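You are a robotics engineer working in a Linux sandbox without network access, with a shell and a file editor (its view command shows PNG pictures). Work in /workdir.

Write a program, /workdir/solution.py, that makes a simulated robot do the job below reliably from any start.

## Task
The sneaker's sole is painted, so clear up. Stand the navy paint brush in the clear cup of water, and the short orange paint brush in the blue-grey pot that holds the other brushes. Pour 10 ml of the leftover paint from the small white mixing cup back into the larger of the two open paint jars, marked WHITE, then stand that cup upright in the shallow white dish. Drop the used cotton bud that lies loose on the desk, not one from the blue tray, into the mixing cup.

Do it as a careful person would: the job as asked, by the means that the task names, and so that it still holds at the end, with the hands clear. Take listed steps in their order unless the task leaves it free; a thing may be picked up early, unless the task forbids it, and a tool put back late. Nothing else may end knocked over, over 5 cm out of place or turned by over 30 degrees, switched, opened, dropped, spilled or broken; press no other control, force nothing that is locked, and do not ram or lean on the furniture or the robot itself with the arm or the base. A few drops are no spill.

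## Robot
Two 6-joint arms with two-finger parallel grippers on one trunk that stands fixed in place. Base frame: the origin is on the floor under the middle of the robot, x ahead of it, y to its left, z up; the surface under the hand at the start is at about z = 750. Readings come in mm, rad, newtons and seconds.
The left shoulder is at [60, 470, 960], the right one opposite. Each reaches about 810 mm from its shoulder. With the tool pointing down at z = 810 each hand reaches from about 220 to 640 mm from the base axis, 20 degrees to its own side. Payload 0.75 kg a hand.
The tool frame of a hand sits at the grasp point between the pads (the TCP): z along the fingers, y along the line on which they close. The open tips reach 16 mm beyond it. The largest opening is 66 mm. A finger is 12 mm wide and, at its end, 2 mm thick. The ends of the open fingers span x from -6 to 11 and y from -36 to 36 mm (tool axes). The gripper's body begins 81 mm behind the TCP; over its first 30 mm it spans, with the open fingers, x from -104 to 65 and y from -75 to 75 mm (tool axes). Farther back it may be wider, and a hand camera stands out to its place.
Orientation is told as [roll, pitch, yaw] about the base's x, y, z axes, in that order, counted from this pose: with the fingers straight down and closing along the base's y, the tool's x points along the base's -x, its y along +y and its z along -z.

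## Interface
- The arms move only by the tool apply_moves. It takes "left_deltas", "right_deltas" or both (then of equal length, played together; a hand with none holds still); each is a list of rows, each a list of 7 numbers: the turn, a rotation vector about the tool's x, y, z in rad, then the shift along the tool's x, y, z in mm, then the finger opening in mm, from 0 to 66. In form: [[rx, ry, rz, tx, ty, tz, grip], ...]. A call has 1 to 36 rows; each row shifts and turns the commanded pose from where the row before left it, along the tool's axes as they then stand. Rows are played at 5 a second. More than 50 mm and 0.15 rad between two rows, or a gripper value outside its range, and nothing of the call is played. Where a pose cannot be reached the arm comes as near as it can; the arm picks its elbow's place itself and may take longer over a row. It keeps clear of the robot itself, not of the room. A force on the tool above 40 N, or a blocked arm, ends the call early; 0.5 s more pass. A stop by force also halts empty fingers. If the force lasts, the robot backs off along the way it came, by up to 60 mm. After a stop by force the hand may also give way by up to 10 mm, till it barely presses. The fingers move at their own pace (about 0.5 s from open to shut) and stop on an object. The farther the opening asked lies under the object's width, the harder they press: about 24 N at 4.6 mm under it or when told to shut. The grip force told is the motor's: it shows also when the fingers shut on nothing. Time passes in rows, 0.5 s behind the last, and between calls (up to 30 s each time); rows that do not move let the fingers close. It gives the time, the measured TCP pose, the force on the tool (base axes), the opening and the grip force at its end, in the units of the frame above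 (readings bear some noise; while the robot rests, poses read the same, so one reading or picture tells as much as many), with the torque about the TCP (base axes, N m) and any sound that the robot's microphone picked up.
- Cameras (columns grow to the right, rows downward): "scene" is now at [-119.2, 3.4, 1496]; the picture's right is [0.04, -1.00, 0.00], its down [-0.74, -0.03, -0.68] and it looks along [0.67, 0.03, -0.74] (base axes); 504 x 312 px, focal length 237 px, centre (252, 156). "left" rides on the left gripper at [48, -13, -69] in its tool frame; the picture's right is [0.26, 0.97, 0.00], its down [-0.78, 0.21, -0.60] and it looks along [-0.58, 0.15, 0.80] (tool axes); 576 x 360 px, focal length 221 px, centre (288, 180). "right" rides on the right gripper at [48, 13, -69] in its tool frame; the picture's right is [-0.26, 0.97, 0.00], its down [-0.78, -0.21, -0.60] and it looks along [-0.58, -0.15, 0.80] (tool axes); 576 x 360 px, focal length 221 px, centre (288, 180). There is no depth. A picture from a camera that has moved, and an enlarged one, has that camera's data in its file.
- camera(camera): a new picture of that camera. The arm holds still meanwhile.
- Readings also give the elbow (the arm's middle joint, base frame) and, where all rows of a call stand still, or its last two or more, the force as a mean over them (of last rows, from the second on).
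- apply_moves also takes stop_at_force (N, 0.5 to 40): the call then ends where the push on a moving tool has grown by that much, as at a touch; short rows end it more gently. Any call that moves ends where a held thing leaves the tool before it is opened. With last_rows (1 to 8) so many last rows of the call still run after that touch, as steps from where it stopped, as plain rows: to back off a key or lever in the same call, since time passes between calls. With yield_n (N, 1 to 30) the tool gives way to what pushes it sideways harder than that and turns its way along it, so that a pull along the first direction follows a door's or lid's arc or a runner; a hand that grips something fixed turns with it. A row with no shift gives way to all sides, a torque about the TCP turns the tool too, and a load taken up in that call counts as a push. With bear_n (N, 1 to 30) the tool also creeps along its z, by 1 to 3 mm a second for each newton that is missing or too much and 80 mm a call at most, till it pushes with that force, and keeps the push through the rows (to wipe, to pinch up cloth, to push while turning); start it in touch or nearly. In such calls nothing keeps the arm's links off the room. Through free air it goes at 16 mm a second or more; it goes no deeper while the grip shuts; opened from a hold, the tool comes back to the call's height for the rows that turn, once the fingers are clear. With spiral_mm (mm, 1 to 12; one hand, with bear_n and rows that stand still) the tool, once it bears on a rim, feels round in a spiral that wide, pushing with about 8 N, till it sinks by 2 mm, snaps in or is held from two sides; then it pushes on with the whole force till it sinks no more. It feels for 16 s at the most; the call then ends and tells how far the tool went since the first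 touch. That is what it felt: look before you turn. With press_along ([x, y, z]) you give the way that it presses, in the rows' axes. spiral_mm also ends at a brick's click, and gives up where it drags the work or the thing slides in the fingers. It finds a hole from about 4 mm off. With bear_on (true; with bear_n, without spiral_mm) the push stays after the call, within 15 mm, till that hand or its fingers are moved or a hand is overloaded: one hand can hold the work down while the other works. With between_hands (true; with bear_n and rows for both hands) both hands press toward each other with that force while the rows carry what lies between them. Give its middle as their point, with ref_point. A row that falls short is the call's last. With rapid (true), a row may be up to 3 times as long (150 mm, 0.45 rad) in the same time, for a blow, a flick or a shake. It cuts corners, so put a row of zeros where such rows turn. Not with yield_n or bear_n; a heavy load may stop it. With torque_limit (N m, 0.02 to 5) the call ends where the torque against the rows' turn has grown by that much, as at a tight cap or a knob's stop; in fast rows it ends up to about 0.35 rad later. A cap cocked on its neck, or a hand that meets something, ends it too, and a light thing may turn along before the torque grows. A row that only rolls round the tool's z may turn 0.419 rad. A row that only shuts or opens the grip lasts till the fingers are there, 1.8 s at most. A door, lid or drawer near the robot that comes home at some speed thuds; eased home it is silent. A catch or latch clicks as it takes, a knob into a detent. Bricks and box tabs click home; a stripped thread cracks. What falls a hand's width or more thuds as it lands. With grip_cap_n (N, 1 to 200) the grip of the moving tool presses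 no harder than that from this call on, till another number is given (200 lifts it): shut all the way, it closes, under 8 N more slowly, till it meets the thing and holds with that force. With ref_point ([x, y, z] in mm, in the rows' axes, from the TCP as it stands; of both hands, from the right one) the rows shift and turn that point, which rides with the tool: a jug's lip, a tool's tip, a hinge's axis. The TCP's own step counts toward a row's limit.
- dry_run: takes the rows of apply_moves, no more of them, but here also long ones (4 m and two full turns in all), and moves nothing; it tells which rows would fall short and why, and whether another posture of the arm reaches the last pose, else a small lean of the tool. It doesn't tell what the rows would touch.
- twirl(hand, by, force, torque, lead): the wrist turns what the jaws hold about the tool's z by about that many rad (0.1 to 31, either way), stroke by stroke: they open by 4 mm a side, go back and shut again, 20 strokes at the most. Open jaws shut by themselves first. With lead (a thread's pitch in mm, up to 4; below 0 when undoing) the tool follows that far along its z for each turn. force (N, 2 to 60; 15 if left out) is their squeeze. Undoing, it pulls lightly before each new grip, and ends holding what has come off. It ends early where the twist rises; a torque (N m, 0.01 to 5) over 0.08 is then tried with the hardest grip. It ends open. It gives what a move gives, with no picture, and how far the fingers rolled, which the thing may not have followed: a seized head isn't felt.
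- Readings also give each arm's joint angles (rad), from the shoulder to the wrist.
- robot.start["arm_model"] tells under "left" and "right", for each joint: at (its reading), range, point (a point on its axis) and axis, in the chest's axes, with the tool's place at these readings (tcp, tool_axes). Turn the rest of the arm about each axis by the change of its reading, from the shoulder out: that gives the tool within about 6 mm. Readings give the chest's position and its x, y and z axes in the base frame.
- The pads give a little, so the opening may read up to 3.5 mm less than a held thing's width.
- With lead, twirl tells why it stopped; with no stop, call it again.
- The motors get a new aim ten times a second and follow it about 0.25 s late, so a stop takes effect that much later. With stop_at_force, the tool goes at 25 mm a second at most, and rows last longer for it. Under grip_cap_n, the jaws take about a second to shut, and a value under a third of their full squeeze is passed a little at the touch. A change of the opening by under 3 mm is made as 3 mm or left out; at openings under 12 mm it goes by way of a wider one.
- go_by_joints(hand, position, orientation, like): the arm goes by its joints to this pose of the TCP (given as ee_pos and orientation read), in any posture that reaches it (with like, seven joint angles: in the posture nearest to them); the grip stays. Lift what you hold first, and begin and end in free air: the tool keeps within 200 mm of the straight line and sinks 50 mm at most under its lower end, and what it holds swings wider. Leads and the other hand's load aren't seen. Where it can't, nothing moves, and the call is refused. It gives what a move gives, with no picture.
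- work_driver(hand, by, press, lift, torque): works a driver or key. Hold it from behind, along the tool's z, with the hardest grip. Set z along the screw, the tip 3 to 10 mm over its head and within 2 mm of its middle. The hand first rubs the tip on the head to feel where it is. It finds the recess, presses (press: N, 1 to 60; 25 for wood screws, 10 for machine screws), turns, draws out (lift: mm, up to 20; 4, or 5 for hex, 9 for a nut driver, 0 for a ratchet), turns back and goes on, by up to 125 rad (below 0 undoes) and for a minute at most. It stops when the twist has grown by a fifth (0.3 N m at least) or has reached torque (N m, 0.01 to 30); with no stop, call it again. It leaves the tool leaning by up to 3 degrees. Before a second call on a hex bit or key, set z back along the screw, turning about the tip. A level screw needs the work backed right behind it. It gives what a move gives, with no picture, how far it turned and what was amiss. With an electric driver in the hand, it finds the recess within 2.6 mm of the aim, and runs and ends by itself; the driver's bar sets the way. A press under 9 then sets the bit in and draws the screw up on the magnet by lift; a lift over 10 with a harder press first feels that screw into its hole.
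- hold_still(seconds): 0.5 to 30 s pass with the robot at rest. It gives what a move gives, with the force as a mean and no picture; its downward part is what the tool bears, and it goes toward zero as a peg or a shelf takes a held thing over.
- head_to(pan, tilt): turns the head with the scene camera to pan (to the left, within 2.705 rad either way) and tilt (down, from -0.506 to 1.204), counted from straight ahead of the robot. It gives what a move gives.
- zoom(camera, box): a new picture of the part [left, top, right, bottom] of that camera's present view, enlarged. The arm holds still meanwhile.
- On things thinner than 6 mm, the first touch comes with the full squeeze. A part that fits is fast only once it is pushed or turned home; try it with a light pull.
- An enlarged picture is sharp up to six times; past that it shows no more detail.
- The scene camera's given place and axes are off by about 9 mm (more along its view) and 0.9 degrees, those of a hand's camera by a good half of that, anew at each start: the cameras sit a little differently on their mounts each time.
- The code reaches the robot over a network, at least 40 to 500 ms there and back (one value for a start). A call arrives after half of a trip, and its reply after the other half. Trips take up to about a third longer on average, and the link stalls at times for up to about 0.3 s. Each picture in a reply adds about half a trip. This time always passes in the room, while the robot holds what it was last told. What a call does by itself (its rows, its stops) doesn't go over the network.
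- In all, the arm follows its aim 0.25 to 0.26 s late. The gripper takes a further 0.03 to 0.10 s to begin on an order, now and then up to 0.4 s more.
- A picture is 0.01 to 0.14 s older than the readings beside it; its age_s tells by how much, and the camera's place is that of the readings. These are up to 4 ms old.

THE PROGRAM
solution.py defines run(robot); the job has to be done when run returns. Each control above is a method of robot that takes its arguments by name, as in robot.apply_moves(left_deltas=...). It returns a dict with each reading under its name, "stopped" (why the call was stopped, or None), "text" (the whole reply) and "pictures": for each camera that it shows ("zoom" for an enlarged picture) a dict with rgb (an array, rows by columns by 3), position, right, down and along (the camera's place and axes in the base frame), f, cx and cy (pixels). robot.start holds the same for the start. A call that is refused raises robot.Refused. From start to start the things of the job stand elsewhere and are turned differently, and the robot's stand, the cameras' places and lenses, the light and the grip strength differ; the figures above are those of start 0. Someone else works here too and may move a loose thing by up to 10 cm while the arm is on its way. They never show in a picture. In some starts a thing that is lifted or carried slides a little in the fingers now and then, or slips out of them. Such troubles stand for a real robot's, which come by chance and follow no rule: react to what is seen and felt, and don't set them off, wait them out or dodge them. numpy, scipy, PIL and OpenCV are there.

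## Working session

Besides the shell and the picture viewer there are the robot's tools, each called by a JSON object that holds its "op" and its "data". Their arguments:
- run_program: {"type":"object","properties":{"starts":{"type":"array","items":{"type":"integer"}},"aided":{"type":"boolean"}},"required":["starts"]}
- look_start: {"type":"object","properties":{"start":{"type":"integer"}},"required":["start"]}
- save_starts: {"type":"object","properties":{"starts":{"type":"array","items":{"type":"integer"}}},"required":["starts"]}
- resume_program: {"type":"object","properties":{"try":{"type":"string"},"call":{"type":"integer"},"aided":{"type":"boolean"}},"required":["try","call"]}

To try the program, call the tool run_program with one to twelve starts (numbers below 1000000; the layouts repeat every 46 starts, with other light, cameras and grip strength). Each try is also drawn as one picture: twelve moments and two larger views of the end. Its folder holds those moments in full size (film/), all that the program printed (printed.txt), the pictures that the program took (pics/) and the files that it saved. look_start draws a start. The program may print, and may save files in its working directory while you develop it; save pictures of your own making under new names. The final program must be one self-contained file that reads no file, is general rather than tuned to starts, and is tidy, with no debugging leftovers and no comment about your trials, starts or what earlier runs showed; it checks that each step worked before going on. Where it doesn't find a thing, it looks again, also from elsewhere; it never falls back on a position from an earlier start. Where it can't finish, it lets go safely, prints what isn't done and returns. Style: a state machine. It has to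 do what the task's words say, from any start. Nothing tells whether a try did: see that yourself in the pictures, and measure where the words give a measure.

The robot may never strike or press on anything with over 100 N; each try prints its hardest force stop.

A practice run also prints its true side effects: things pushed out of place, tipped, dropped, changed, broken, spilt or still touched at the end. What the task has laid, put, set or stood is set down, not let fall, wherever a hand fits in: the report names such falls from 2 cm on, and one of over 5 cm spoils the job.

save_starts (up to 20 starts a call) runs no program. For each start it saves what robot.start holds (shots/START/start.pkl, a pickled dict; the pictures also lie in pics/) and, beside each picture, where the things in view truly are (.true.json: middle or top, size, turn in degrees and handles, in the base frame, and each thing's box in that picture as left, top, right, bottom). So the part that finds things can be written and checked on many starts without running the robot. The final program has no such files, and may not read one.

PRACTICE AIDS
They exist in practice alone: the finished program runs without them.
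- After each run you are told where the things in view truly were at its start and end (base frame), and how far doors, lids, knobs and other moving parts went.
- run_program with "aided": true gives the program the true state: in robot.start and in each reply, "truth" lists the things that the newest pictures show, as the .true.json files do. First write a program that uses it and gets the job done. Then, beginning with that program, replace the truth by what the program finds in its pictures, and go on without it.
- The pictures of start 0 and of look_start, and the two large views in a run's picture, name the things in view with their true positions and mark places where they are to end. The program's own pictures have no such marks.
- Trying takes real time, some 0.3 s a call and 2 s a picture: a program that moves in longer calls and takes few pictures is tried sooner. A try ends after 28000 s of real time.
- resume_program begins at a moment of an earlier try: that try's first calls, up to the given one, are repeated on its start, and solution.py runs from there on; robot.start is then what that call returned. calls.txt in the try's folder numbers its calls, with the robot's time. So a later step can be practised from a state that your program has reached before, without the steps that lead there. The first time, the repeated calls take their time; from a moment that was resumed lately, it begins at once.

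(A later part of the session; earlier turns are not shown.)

```bash
cd /workdir && cat src/c_vision.py src/d_survey.py
```

```text
# ---------------------------------------------------------------------------- the things

@dataclass(frozen=True)
class Round:
    """A thing that is known by a level circle: a bright rim `band` wide, or a dark disc if that is 0."""
    name: str
    radius: float
    level: float
    band: float
    colour: str
    girth: float
    height: float
    bore: tuple = ()   # heights and inner radii, from the floor to the rim

    def inner_radius(self, height):
        return np.interp(height, *zip(*self.bore))

    def outline(self):
        """Points on the circle, the direction across it and the width of the band there."""
        across = heading(np.arange(32) * np.pi / 16)
        return self.radius * across + self.level * UP, across, np.full(32, self.band)


@dataclass(frozen=True)
class Stick:
    """A long thing lying along its own x, known by its shaft from `tail` to `neck`."""
    name: str
    length: float
    tail: float
    neck: float
    thick: float
    colour: str

    @property
    def level(self):
        return self.thick / 2

    def axis(self, along):
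        return np.multiply.outer(along, AHEAD) + self.level * UP

    def widths(self, along):
        if self.colour == "white":
            return np.where(np.abs(along) > 25, self.thick, 2.6)
        share = (along - self.tail) / (self.neck - self.tail)
        return np.interp(share, [0, 0.4, 0.75, 1], [3.6, 6.0, self.thick, 6.0])

    def outline(self):
        """Points along the shaft, and four at each end, where the band's width is 0."""
        along = np.linspace(self.tail + 5, self.neck - 5, 24)
        points = np.outer(np.r_[along, [self.tail] * 4, [self.neck] * 4], [1, 0, 0]) + UP * (self.level - 0.5)
        across = np.array([[0.0, 1, 0]] * 24 + [[-1, 0, 0]] * 4 + [[1, 0, 0]] * 4)
        return points, across, np.r_[self.widths(along), np.zeros(8)]


CUP = Round("mixing cup", 26.3, 45.3, 1.4, "white", 27, 45.3, ((2, 19.6), (21.3, 21.7), (45.3, 25.7)))
JAR = Round("white paint jar", 18.75, 42.3, 1.8, "white", 21, 42.3, ((29, 19.9), (32.3, 18.3), (42.3, 18.1)))
DISH = Round("white dish", 34.8, 29, 2.2, "white", 36, 29, ((7.5, 20), (29, 33.7)))
CUP_IN_DISH = Round("cup in the dish", 26.3, 52.8, 1.4, "white", 36, 52.8, ((9.5, 19.6), (28.8, 21.7), (52.8, 25.7)))
GLASS = Round("cup of water", 30.2, 59, 0, "water", 34, 85, ((5, 26), (85, 32.3)))
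POT = Round("brush pot", 33.5, 100, 0, "slate", 38, 100, ((5, 31), (100, 33.5)))
CAPS = [Round(colour + " jar", 21.0, 44.2, 0, colour, 22, 45) for colour in ("yellow", "red", "green")]
NAVY = Stick("navy brush", 200, -100, 57.5, 7, "navy")
ORANGE = Stick("orange brush", 150, -75, 32.5, 7, "orange")
OTHER_BRUSH = Stick("brush in the pot", 190, -95, 45, 7, "warm")
BUD = Stick("cotton bud", 72, -35.5, 35.5, 5, "white")

HAS_COLOUR = {  # tests on the logarithm of red, green and blue against the desk's
    "white": lambda r, g, b: (g > -0.6) & (abs(r - g) < 0.07) & (abs(b - g) < 0.14),
    "water": lambda r, g, b: (-1.0 < g) & (g < -0.15) & (0.04 < g - r) & (g - r < 0.4) & (abs(b - g) < 0.12),
    "slate": lambda r, g, b: (g < -0.9) & (-0.1 < b - r) & (b - r < 0.7),
    "yellow": lambda r, g, b: (g > -0.6) & (g - b > 0.6),
    "red": lambda r, g, b: (r - g > 0.6) & (abs(g - b) < 0.4),
    "green": lambda r, g, b: (g - r > 0.35) & (g > b),
    "navy": lambda r, g, b: (g < -0.15) & (b > g),
    "orange": lambda r, g, b: (r - b > 0.8) & (r - g > 0.27 * (r - b)) & (r - g < 0.6 * (r - b)),
    "warm": lambda r, g, b: r - b > 0.4,
}
CHANNEL = {  # weights of those logarithms under which a shaft or rim stands out, or a disc is dark
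    "white": (0.33, 0.34, 0.33), "water": (0.6, 0.4, 0), "slate": (0.2, 0.4, 0.4), "yellow": (0, 0, 1),
    "red": (0, 0.5, 0.5), "green": (1, 0, 0), "navy": (-0.5, -0.5, 0), "orange": (0.5, 0, -1),
    "warm": (1, 0, -1),
}
CONTRAST = {"white": 0.035, "water": 0.05}  # what counts as a clear edge; for the others 0.15


# ---------------------------------------------------------------------------- pictures

class View:
    """A picture with its camera's pose (right, down, along) and a mask of what is not hidden."""

    def __init__(self, picture):
        self.rgb = np.asarray(picture["rgb"])
        self.f, self.centre = picture["f"], np.array([picture["cx"], picture["cy"]], float)
        self.pose = frame(np.column_stack([picture[k] for k in ("right", "down", "along")]), picture["position"])
        self.log = np.log(self.rgb.astype(np.float32) + 10)
        self.clear = np.ones(self.rgb.shape[:2], np.uint8)

    def posed(self, pose):
        """The same picture with the camera's pose given in another frame."""
        other = copy.copy(self)
        other.pose = pose
        return other

    def project(self, points):
        """Pixel and depth of points in the base frame."""
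        local = (np.asarray(points, float) - self.pose[:3, 3]) @ self.pose[:3, :3]
        depth = np.maximum(local[..., 2], 1.0)
        return self.centre + self.f * local[..., :2] / depth[..., None], depth

    def rays(self, pixels):
        flat = (np.asarray(pixels, float) - self.centre) / self.f
        return np.concatenate([flat, np.ones_like(flat[..., :1])], -1) @ self.pose[:3, :3].T

    def hide(self, points, margin):
        """Masks the convex body with these corners."""
        pixels, depth = self.project(points)
        hull = cv2.convexHull(np.clip(pixels[depth > 1], -2e4, 2e4).astype(np.int32))
        if hull is not None:
            cv2.fillConvexPoly(self.clear, hull, 0)
            cv2.polylines(self.clear, [hull], True, 0, int(2 * margin * self.f / depth.max()) + 1)

    def sees(self, points):
        pixels, depth = self.project(points)
        return (sample(self.clear, pixels, order=0, mode="constant") > 0) & (depth > 1)

    def channel(self, colour):
        return self.log @ np.float32(CHANNEL[colour])

    def flatten(self, image, grid):
        """The picture as it lies on a grid's plane, and where it is known."""
        to_camera = np.linalg.inv(self.pose) @ grid.to_base
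        lens = np.array([[self.f, 0, self.centre[0] - 0.5], [0, self.f, self.centre[1] - 0.5], [0, 0, 1]])
        warp, flags = lens @ to_camera[:3], cv2.INTER_LINEAR | cv2.WARP_INVERSE_MAP
        flat = cv2.warpPerspective(image, warp, grid.size, flags=flags, borderMode=cv2.BORDER_REPLICATE)
        known = cv2.warpPerspective(self.clear, warp, grid.size, flags=cv2.WARP_INVERSE_MAP) > 0
        columns, rows = np.arange(grid.size[0]), np.arange(grid.size[1])[:, None]
        return flat, known & (warp[2, 0] * columns + warp[2, 1] * rows + warp[2, 2] > 1)

    def desk_colour(self, area):
        flat, known = self.flatten(self.log, Grid(area.middle, DESK, area.half, 4))
        colours = flat[known] if known.sum() > 20 else self.log.reshape(-1, 3)
        order = np.argsort(colours.min(1))
        return np.median(colours[order[len(order) // 2:len(order) * 5 // 6]], 0)


class Grid:
    """Pixels `step` mm apart on a level plane; the columns run along `yaw`."""

    def __init__(self, middle, z, half, step, yaw=0.0):
        self.size = tuple(2 * int(h / step) + 1 for h in half)
        axes = rot_z(yaw)[:, :2] * step
        corner = np.r_[middle[:2], z] - axes @ (np.array(self.size) // 2)
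        self.to_base = np.vstack([np.column_stack([axes, corner]), [0, 0, 1]])

    def point(self, row, column):
        return (np.stack([column, row, np.ones_like(row)], -1) @ self.to_base.T)[..., :3]


@dataclass
class Area:
    middle: np.ndarray
    half: tuple

    def corners(self, height):
        ways = np.column_stack(combinations((1, -1), (1, -1), (0, 1)))
        return np.r_[self.middle[:2], DESK] + ways * [*self.half, height]

    def holds(self, points):
        return (np.abs(points[..., :2] - self.middle[:2]) <= self.half).all(-1)


WORK_AREA = Area(np.array([430.0, -20.0]), (235, 540))


def sample(image, pixels, order=1, mode="nearest"):
    return map_coordinates(image, [pixels[..., 1] - 0.5, pixels[..., 0] - 0.5], order=order, mode=mode)


def edge_field(image, contrast):
    """Edges as complex numbers: twice the gradient's angle, and a length that levels off at 1."""
    smooth = cv2.GaussianBlur(image, (0, 0), 0.7)
    slope = np.atleast_3d(cv2.Sobel(smooth, cv2.CV_32F, 1, 0) + 1j * cv2.Sobel(smooth, cv2.CV_32F, 0, 1)) / 8
    return (slope ** 2).mean(2) / ((np.abs(slope) ** 2).mean(2) + (contrast / 2) ** 2)


def blurred(field, blur):
    return cv2.GaussianBlur(field.real, (0, 0), blur) + 1j * cv2.GaussianBlur(field.imag, (0, 0), blur)


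def edge_votes(field, pixels, ahead):
    """How well the edges at these pixels run toward the pixels `ahead`, from -1 to 1."""
    way = (ahead - pixels) @ [1, 1j] + 1e-9
    return -(sample(field, pixels, mode="constant") * np.conj(way) / way).real


CLIMB_STEPS = np.array([np.zeros(6)] + [sign * row for sign in (1, -1) for row in [
    *np.eye(6), *(np.eye(6)[i] + way * np.eye(6)[j] for i in range(3) for j in range(3, 6) for way in (1, -1))]])


def best_climb(score, trials, fields, strides, apart):
    """The best score and change (turn, shift) that is reached uphill from the best few trials, field by field."""
    scores = np.concatenate([score(part, fields[0]) for part in np.array_split(trials, len(trials) // 500 + 1)])
    starts, results = [], []
    for trial in trials[np.argsort(-scores)[:200]]:
        if len(starts) < 6 and all(np.abs(trial - other).max() > apart for other in starts):
            starts.append(trial)
    for change in starts:
        for field, stride in zip(fields, strides):
            for _ in range(15):
                values = score(change + stride * CLIMB_STEPS, field)
                change = change + stride * CLIMB_STEPS[values.argmax()]
                if values.argmax() == 0:
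                    break
        results.append((values.max(), change))
    return max(results, key=lambda result: result[0])


def peaks(score, count, spacing):
    """Row and column of the best local maxima."""
    rows, columns = np.nonzero(score >= np.maximum(cv2.dilate(score, np.ones((spacing, spacing))), 1e-3))
    best = np.argsort(-score[rows, columns])[:count]
    return list(zip(rows[best], columns[best]))


def lying_at(state):
    """The frame(s) of a thing that is at x, y and turned by yaw."""
    return frame(rot_z(state[..., 2]), state * [1, 1, 0] + DESK * UP)


@dataclass
class Trace:
    """Where a picture shows a thing's outline: for each point found, a line through the picture."""
    points: np.ndarray    # in the thing's own frame
    normals: np.ndarray   # across the outline in the picture
    offsets: np.ndarray   # of that line from the picture's centre, in focal lengths
    sigmas: np.ndarray
    shown: float          # share of the outline that is in view
    quality: float        # how clearly that share shows, 0 to 1
    shift: float          # mm between the outline and where it was expected

    @property
    def clear(self):
        return self.quality > 0.7 and self.shown > 0.3


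def trace(view, thing, pose, reach):
    """Follows a thing's outline in the picture, up to `reach` mm from where `pose` puts it."""
    own, across, widths = thing.outline()
    shown = view.sees(place(pose, own))
    if isinstance(thing, Round) and thing in CAPS:   # only against the desk is a cap's edge clear
        shown &= (across @ pose[:3, :3].T) @ unit(pose[:3, 3] + thing.level * UP - view.pose[:3, 3]) > -0.05
    if shown.sum() < 8:
        return Trace(own[:0], np.zeros((0, 2)), np.zeros(0), np.zeros(0), shown.mean(), 0.0, 0.0)
    own, across, widths = own[shown], across[shown], widths[shown]
    points = place(pose, own)
    pixels, depth = view.project(points)
    scale = view.f / depth
    tangents = unit(view.project(place(pose, own + 0.2 * np.cross(UP, across)))[0] - pixels)
    outward = view.project(place(pose, own + across))[0] - pixels
    normals = tangents[:, ::-1] * [1, -1]
    normals *= np.sign((normals * outward).sum(1))[:, None]
    is_stick = isinstance(thing, Stick)
    half = np.maximum(0.9, widths / 2 * (scale if is_stick else (normals * outward).sum(1)))
    pitch = max(0.5, np.median(scale) * np.clip(reach / 25, 1 / 6, 1 / 3))
    farthest = int(reach * np.median(scale) / pitch)
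    steps = np.arange(-farthest - farthest // 3 - 5, farthest + farthest // 3 + 6) * pitch
    spread = np.where(widths > 0, 1.0, 0.3 if is_stick else 1.0) * np.maximum(scale, 1)
    image = view.channel(thing.colour)

    def slopes(aside):
        spots = pixels[:, None] + (steps + aside[:, None])[..., None] * normals[:, None]
        profile = np.mean([sample(image, spots + (k * spread[:, None] * tangents)[:, None])
                           for k in (-1.4, -0.7, 0, 0.7, 1.4)], 0)
        return 3 * gaussian_filter1d(profile, 1.5, order=1, mode="nearest")

    rising, falling = slopes(-half * (widths > 0)), -slopes(half * (widths > 0))
    band = rising + falling
    if not is_stick:   # a rim that is wide enough to show both edges may be darker than what lies beside it
        band = np.where(half[:, None] > 1.2, np.maximum(rising, -0.6 * rising) + np.maximum(falling, -0.6 * falling), band)
    response = np.where((widths > 0)[:, None], band / 2, falling if is_stick else rising) / CONTRAST.get(thing.colour, 0.15)
    clarity = np.tanh(cv2.dilate(response, np.ones((1, 3))).clip(0))
    bulge = own[:, 0] * (normals @ normals[0]) * (widths > 0) if is_stick else np.ones(len(own))
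    whole, third = np.arange(-farthest, farthest + 1), np.arange(-(farthest // 3), farthest // 3 + 1)
    shifts = np.column_stack(combinations(whole, whole, third))   # in the picture, and a turn or a change of size
    lengths = np.linalg.norm(shifts * [1, 1, 3], axis=1)
    shifts, lengths = shifts[lengths <= farthest], lengths[lengths <= farthest]
    bins = np.rint(shifts @ np.vstack([normals.T, bulge / (np.abs(bulge).max() + 1e-9)])).astype(int) + len(steps) // 2
    rows = np.arange(len(own))
    best = ((clarity + 0.3 * np.tanh(response / 2))[rows, bins].mean(1) - 1e-3 * lengths).argmax()
    window = bins[best][:, None] + np.arange(-3, 4)
    top = window[rows, response[rows[:, None], window].argmax(1)]
    before, peak, after = (response[rows, top + k] for k in (-1, 0, 1))
    good = (peak > 0.4) & (peak >= before) & (peak >= after)
    moved = steps[top] + pitch * (before - after) / np.minimum(2 * (before - 2 * peak + after), -1e-9)
    offsets = (((pixels - view.centre) * normals).sum(1) + moved) / view.f
    sigmas = np.hypot(0.5 / view.f, 0.4 / depth) * np.where(is_stick & (widths == 0), 2.5, 1)
    return Trace(own[good], normals[good], offsets[good], sigmas[good], shown.mean(),
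                 clarity[rows, bins[best]].mean(), lengths[best] * pitch / np.median(scale))


def find_round(view, thing, area):
    """Places that show this round thing's circle and colour."""
    grid = Grid(area.middle, DESK + thing.level, np.add(area.half, thing.radius), 1.0)
    flat, known = view.flatten(view.log, grid)
    field = edge_field(flat @ np.float32(CHANNEL[thing.colour]), CONTRAST.get(thing.colour, 0.15)) * known
< truncated lines 306-325 >
... rate):
    """The best lines in an area, as (score, state); `rate(grid)` scores those along a grid's rows."""
    found = []
    for yaw in np.arange(0, np.pi, turn):
        grid = Grid(area.middle, DESK + level, np.abs(rot_z(yaw)[:2, :2]) @ area.half + reach, step, yaw)
        score = rate(grid)
        found += [(score[peak], np.r_[grid.point(*peak)[:2], yaw]) for peak in peaks(score, 6, 15)]
    apart = []
    for score, state in sorted(found, key=lambda candidate: -candidate[0]):
        if area.holds(state) and all(np.linalg.norm(state[:2] - other[:2]) > 30 for _, other in apart):
            apart.append((score, state))
    return apart


def beside(image, rows, columns=0):
    """The image moved by so many rows and columns, one way and the other."""
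    return [np.roll(image, (way * rows, way * columns), (0, 1)) for way in (1, -1)]


def ridges(image, rows, slack=0.0):
    """How much brighter each pixel is than both of those so many rows away."""
    above, below = (image - other for other in beside(image, rows))
    return np.minimum((above + below) / 2, 3 * np.minimum(above, below) + slack)


def find_bud(view, area):
    """Places on the bare desk that show a fine line with a bright bulb at each end."""
    tint = view.log - view.desk_colour(area)
    image = np.dstack([view.channel("white"), np.float32((np.ptp(tint, axis=2) < 0.25) & (tint.min(2) > -0.8))])

    def rate(grid):
        flat, known = view.flatten(image, grid)
        gray = cv2.GaussianBlur(flat[..., 0], (0, 0), 2.5, sigmaY=0.5)
        bright = cv2.dilate(np.tanh(ridges(gray, 4, 0.03) / 0.1), np.ones((3, 1)))
        fine = cv2.dilate(np.tanh((2 * gray - sum(beside(gray, 2))) / 0.12), np.ones((3, 1)))
        line, bare = cv2.blur(fine, (65, 1)), cv2.blur(flat[..., 1] * known, (81, 13))
        around = np.maximum(*beside(cv2.blur(fine, (15, 1)), 0, 47)) + np.maximum(*beside(line, 10))
        return ((np.minimum(*beside(bright, 0, 29)) + line) / 2 - 0.35 * around) * np.clip(4 * bare - 3, 0, 1)

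    return [(score, state) for score, state in find_lines(area, BUD.level, 1.0, 4 * DEG, 55, rate) if score > 0.5]


def find_brush(view, thing, area):
    """Places that show a handle of this brush's colour."""
    image = view.channel(thing.colour)
    if thing is NAVY:   # closes the gloss along the handle
        image = cv2.morphologyEx(image, cv2.MORPH_CLOSE, np.ones((3, 3)))

    def rate(grid):
        flat, known = view.flatten(image, grid)
        ridge = ridges(cv2.GaussianBlur(flat, (0, 0), 2.5, sigmaY=0.6), 4)
        return cv2.blur(np.clip(ridge / 0.5, -0.3, 1) * known, (int((thing.neck - thing.tail) / 1.5), 1))

    lines = find_lines(area, thing.level, 1.5, 2 * DEG, thing.length / 2, rate)
    return [(score, brush_state(view, image, thing, line)) for score, line in lines[:2]]


def brush_state(view, image, thing, line):
    """Finds from its taper where along this line a brush's handle lies, and which way round."""
    flat, known = view.flatten(image, Grid(line, DESK + thing.level, (170, 8), 0.5, line[2]))
    ground = np.minimum(flat[0], flat[-1])
    depth = np.median((flat - ground).max(0)[260:420])
    widths = 0.5 * np.clip(2 * (flat - ground) / max(depth, 0.1) - 0.5, 0, 1).sum(0)
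    usable = known.all(0) & (np.maximum(flat[0], flat[-1]) < np.median(ground) + depth / 2)
    along, best = np.linspace(-170, 170, len(widths)), (np.inf, 0, 0)
    for way, shift in itertools.product((1, -1), np.arange(-80.0, 81)):
        own = way * (along - shift)
        expected = np.where((own > thing.tail) & (own < thing.neck), thing.widths(own), 0)
        errors = np.abs(widths - expected)
        errors = np.where((own > thing.neck) & (own < thing.length / 2), np.abs(widths - 2) / 2, errors)
        best = min(best, (errors[usable].sum(), way, shift))
    _, way, shift = best
    return np.r_[line[:2] + shift * heading(line[2])[:2], line[2] + (way < 0) * np.pi]


def find(view, thing, area):
    """Places in the area where the picture may show the thing, as (score, state), best first."""
    if thing is BUD:
        return find_bud(view, area)
    return (find_round if isinstance(thing, Round) else find_brush)(view, thing, area)


# ---------------------------------------------------------------------------- self-calibration

def camera_mount(hand):
    """Where a hand's camera should sit in the tool frame."""
    side = SIDE[hand]
    right, along = unit(np.array([0.2563 * side, 0.9666, 0])), unit(np.array([-0.5769, 0.1529 * side, 0.8024]))
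    return frame(np.column_stack([right, np.cross(along, right), along]), [47.8, -12.6 * side, -69.0])


def finger_corners(opening, side):
    """Corners of a convex body round the end of one finger, in the tool frame."""
    inner = opening / 2
    return np.array([[x * half, side * (inner + y * thick), z]
                     for z, half, thick in ((16, 7, 2), (-20, 18, 22), (-55, 24, 45)) for x in (-1, 1) for y in (0, 1)])


@dataclass
class Shot:
    """What the pictures from one posture of an arm, or from the head, showed."""
    hand: str
    told: np.ndarray     # the arm's joint readings, or the head camera's given pose
    slots: np.ndarray    # the unknowns that the camera's pose depends on
    traces: list         # of (slots of a thing's state, Trace)


class Survey:
    """Least-squares estimate of the joints' and cameras' errors and of where the things are."""

    def __init__(self):
        self.x, self.guess, self.sigma = np.zeros(0), np.zeros(0), np.zeros(0)
        self.shots, self.marks, self.tips = [], {}, {}
        self.head = self.unknowns([0.6 * DEG] * 3 + [6, 6, 8])
        self.joints = {hand: self.unknowns([3 * DEG] * 6) for hand in SIDE}
        self.mounts = {hand: self.unknowns([0.35 * DEG] * 3 + [3.5, 3.5, 7]) for hand in SIDE}
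        self.latest = {hand: self.unknowns([1e-6] * 6) for hand in SIDE}

    def unknowns(self, sigmas, guess=0.0):
        values = guess + np.zeros(len(sigmas))
        self.x, self.guess, self.sigma = np.r_[self.x, values], np.r_[self.guess, values], np.r_[self.sigma, sigmas]
        return np.arange(len(self.x) - len(sigmas), len(self.x))

    def mark(self, thing, state):
        """Enters a thing at a new place; what was seen of it at its old place stays valid."""
        self.marks[thing] = self.unknowns([30, 30, 0.3 if isinstance(thing, Stick) else 1e-6], state)

    def state(self, thing):
        return self.x[self.marks[thing]]

    def spot(self, thing, height=0.0):
        return np.r_[self.state(thing)[:2], DESK + height]

    def around(self, thing, view):
        """A picture posed in a thing's own frame."""
        return view.posed(np.linalg.inv(lying_at(self.state(thing))) @ view.pose)

    def offsets(self, hand):
        """True joint angles less their readings, as near the posture of the last picture."""
        return self.x[self.joints[hand]] + self.x[self.latest[hand]]

    def mount(self, hand):
        error = self.x[self.mounts[hand]]
        return camera_mount(hand) @ frame(rot(error[:3]), error[3:])

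    def new_shot(self, hand, told):
        if hand in SIDE:
            self.latest[hand] = self.unknowns(POSTURE_SIGMA)
            slots = np.r_[self.joints[hand], self.latest[hand], self.mounts[hand]]
        else:
            slots = self.head
        self.shots.append(Shot(hand, told, slots, []))
        return self.shots[-1]

    def camera(self, shot):
        """A shot's camera pose, and the twist (turn, shift) that each of its unknowns causes."""
        values = self.x[shot.slots]
        if shot.hand in SIDE:
            tool, axes, points = chain(shot.hand, shot.told + values[:6] + values[6:12])
            pose, twists = tool @ self.mount(shot.hand), [np.hstack([axes, np.cross(points, axes)])] * 2
        else:
            pose, twists = shot.told @ frame(rot(values[:3]), values[3:]), []
        return pose, np.vstack([*twists, own_twists(pose)])

    def equations(self):
        """Yields slots, Jacobian, residuals and their covariance for each observation."""
        for shot in self.shots:
            pose, twists = self.camera(shot)
            for slots, seen in shot.traces:
                lying = lying_at(self.x[slots])
                points = place(lying, seen.points)
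                errors, pull, depth = line_errors(pose, points, seen.normals, seen.offsets)
                jacobian = np.column_stack([-np.hstack([np.cross(points, pull), pull]) @ twists.T, pull[:, :2],
                                            np.cross(points - lying[:3, 3], pull)[:, 2]])
                shared = np.column_stack([np.ones(len(errors)), seen.normals]) * np.hypot(0.25 / depth, 0.5e-3)[:, None]
                yield (np.r_[shot.slots, slots], jacobian, errors,
                       np.diag(seen.sigmas ** 2 + errors ** 2 / 4) + shared @ shared.T)
        for hand, seen in self.tips.items():
            pose = self.mount(hand)
            errors, pull, _ = line_errors(pose, seen.points, seen.normals, seen.offsets)
            jacobian = -np.hstack([np.cross(seen.points, pull), pull]) @ own_twists(pose).T
            yield self.mounts[hand], jacobian, errors, np.diag(seen.sigmas ** 2 + errors ** 2 / 4)

    def solve(self, rounds=3):
        for _ in range(rounds):
            matrix, slope = np.diag(self.sigma ** -2), (self.x - self.guess) / self.sigma ** 2
            for slots, jacobian, errors, covariance in self.equations():
                weighted = np.linalg.solve(covariance, jacobian).T
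                matrix[np.ix_(slots, slots)] += weighted @ jacobian
                slope[slots] += weighted @ errors
            scale = self.sigma
            self.x = self.x - scale * np.linalg.solve(matrix * np.outer(scale, scale), slope * scale)

    def take_tips(self, hand, views):
        """Measures the open fingertips, the only part that stays dark in all of these pictures."""
        brightest = np.max([view.rgb for view in views], (0, 3)).astype(np.float32)
        view = views[0].posed(camera_mount(hand))
        corners, offsets = np.array([[TIP[0], -TIP[1], TIP[2]], TIP]), []
        for corner in corners:
            expected, ahead = view.project([corner, corner + UP])[0]
            pixels = expected + np.stack(np.meshgrid(*[np.arange(-36, 36, 0.25)] * 2), -1)
            values = sample(brightest, pixels)
            dark, bright = np.percentile(values, [3, 70])
            parts = label(values < 0.75 * dark + 0.25 * bright)[0]
            finger = binary_dilation(parts == np.bincount(parts[parts > 0]).argmax(), iterations=8)
            inside = pixels[finger & (values < 0.55 * dark + 0.45 * bright)]
            offsets.extend((inside[np.argmax(inside @ (ahead - expected))] - view.centre) / view.f)
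        self.tips[hand] = Trace(np.repeat(corners, 2, 0), np.tile(np.eye(2), (2, 1)), np.array(offsets),
                                np.full(4, 1.0 / view.f), 1.0, 1.0, 0.0)

    def align(self, shot, view, span):
        """Turns the posture of a shot about the TCP, by up to `span`, till the things' edges fit."""
        outlines = [(lying_at(self.state(thing)), *thing.outline()[:2]) for thing in self.landmarks()]
        points = np.vstack([place(pose, own) for pose, own, _ in outlines])
        ahead = np.vstack([place(pose, own + 0.2 * np.cross(UP, across)) for pose, own, across in outlines])
        pixels, depth = view.project(points)
        near = (np.abs(pixels - view.centre) < view.centre + span * view.f * 2).all(1) & (depth > 30) & (depth < 650)
        if near.sum() < 20:
            return
        points, tangents = points[near], (view.project(ahead[near])[0] - pixels[near]) @ [1, 1j]
        wanted = -np.conj(tangents / np.abs(tangents)) ** 2
        field = edge_field(view.log.min(2), 0.06) * view.clear
        tool = view.pose @ np.linalg.inv(self.mount(shot.hand))

        def fit(changes, image):
            """Scores rows of turn and shift, both scaled to about a pixel."""
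            axes = rot(changes[:, :3] / 300 @ tool[:3, :3].T)
            moved = (points - tool[:3, 3] - changes[:, None, 3:]) @ axes + tool[:3, 3]
            votes = sample(image, view.project(moved)[0], mode="constant") * wanted
            return votes.real.sum(1) - 3 * (changes[:, :3] ** 2).sum(1) / (300 * span) ** 2 \
                - (changes[:, 3:] ** 2).sum(1) * (0.5 / (100 * span)) ** 2

        reach = np.arange(-int(300 * span / 4), int(300 * span / 4) + 1) * 4.0
        trials = np.column_stack(combinations(reach, reach, reach[len(reach) // 2 % 2::2], 0, 0, 0))
        change = best_climb(fit, trials, [blurred(field, blur) for blur in (2, 2, 1)], (3, 1.5, 0.7), 9)[1]
        better = shifted(turned(tool, tool[:3, :3] @ change[:3] / 300, tool[:3, 3]), change[3:])
        self.x[shot.slots[6:12]] = inverse(shot.hand, better) - shot.told - self.x[shot.slots[:6]]

    def landmarks(self):
        return [thing for thing in self.marks if thing is not BUD]

    def absorb(self, shot, views, things, reach=4.0, target=None):
        """Traces these things, where they are near and seen from above, and refits; tells how well each showed.

        The `target` is sought farther off, and gets a new place if it has been nudged.
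        """
        for reach in (reach, 2.5):
            pose, best = self.camera(shot)[0], {}
            for view, thing in itertools.product(views, [thing for thing in self.marks if thing in (*things, target)]):
                view.pose, sight = pose, pose[:3, 3] - self.spot(thing, thing.level)
                if thing is target or np.linalg.norm(sight) < min(3 * view.f, sight[2] / np.sin(22 * DEG)):
                    seen = trace(view, thing, lying_at(self.state(thing)), reach * (2 if thing is target else 1))
                    if thing not in best or seen.quality * seen.shown > best[thing].quality * best[thing].shown:
                        best[thing] = seen
            if target and best[target].clear and best[target].shift > 6:
                self.mark(target, self.state(target))
            shot.traces = [(self.marks[thing], seen) for thing, seen in best.items() if seen.clear]
            self.solve()
        for view in views:
            view.pose = self.camera(shot)[0]
        return best


POSTURE_SIGMA = DEG * np.array([0.15, 0.25, 0.25, 0.25, 0.25, 0.25])
TIP = np.array([8.3, 33.3, 16.0])


def own_twists(pose):
    """Twists of turns about, then shifts along, a pose's own axes."""
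    axes = pose[:3, :3].T
    return np.block([[axes, np.cross(pose[:3, 3], axes)], [np.zeros((3, 3)), axes]])


def line_errors(camera, points, normals, offsets):
    """How far points project from their lines in the picture, the gradient of that, and their depth."""
    local = (points - camera[:3, 3]) @ camera[:3, :3]
    across = (normals * local[:, :2]).sum(1) / local[:, 2]
    pull = np.column_stack([normals, -across]) / local[:, 2:]
    return across - offsets, pull @ camera[:3, :3].T, local[:, 2]
```

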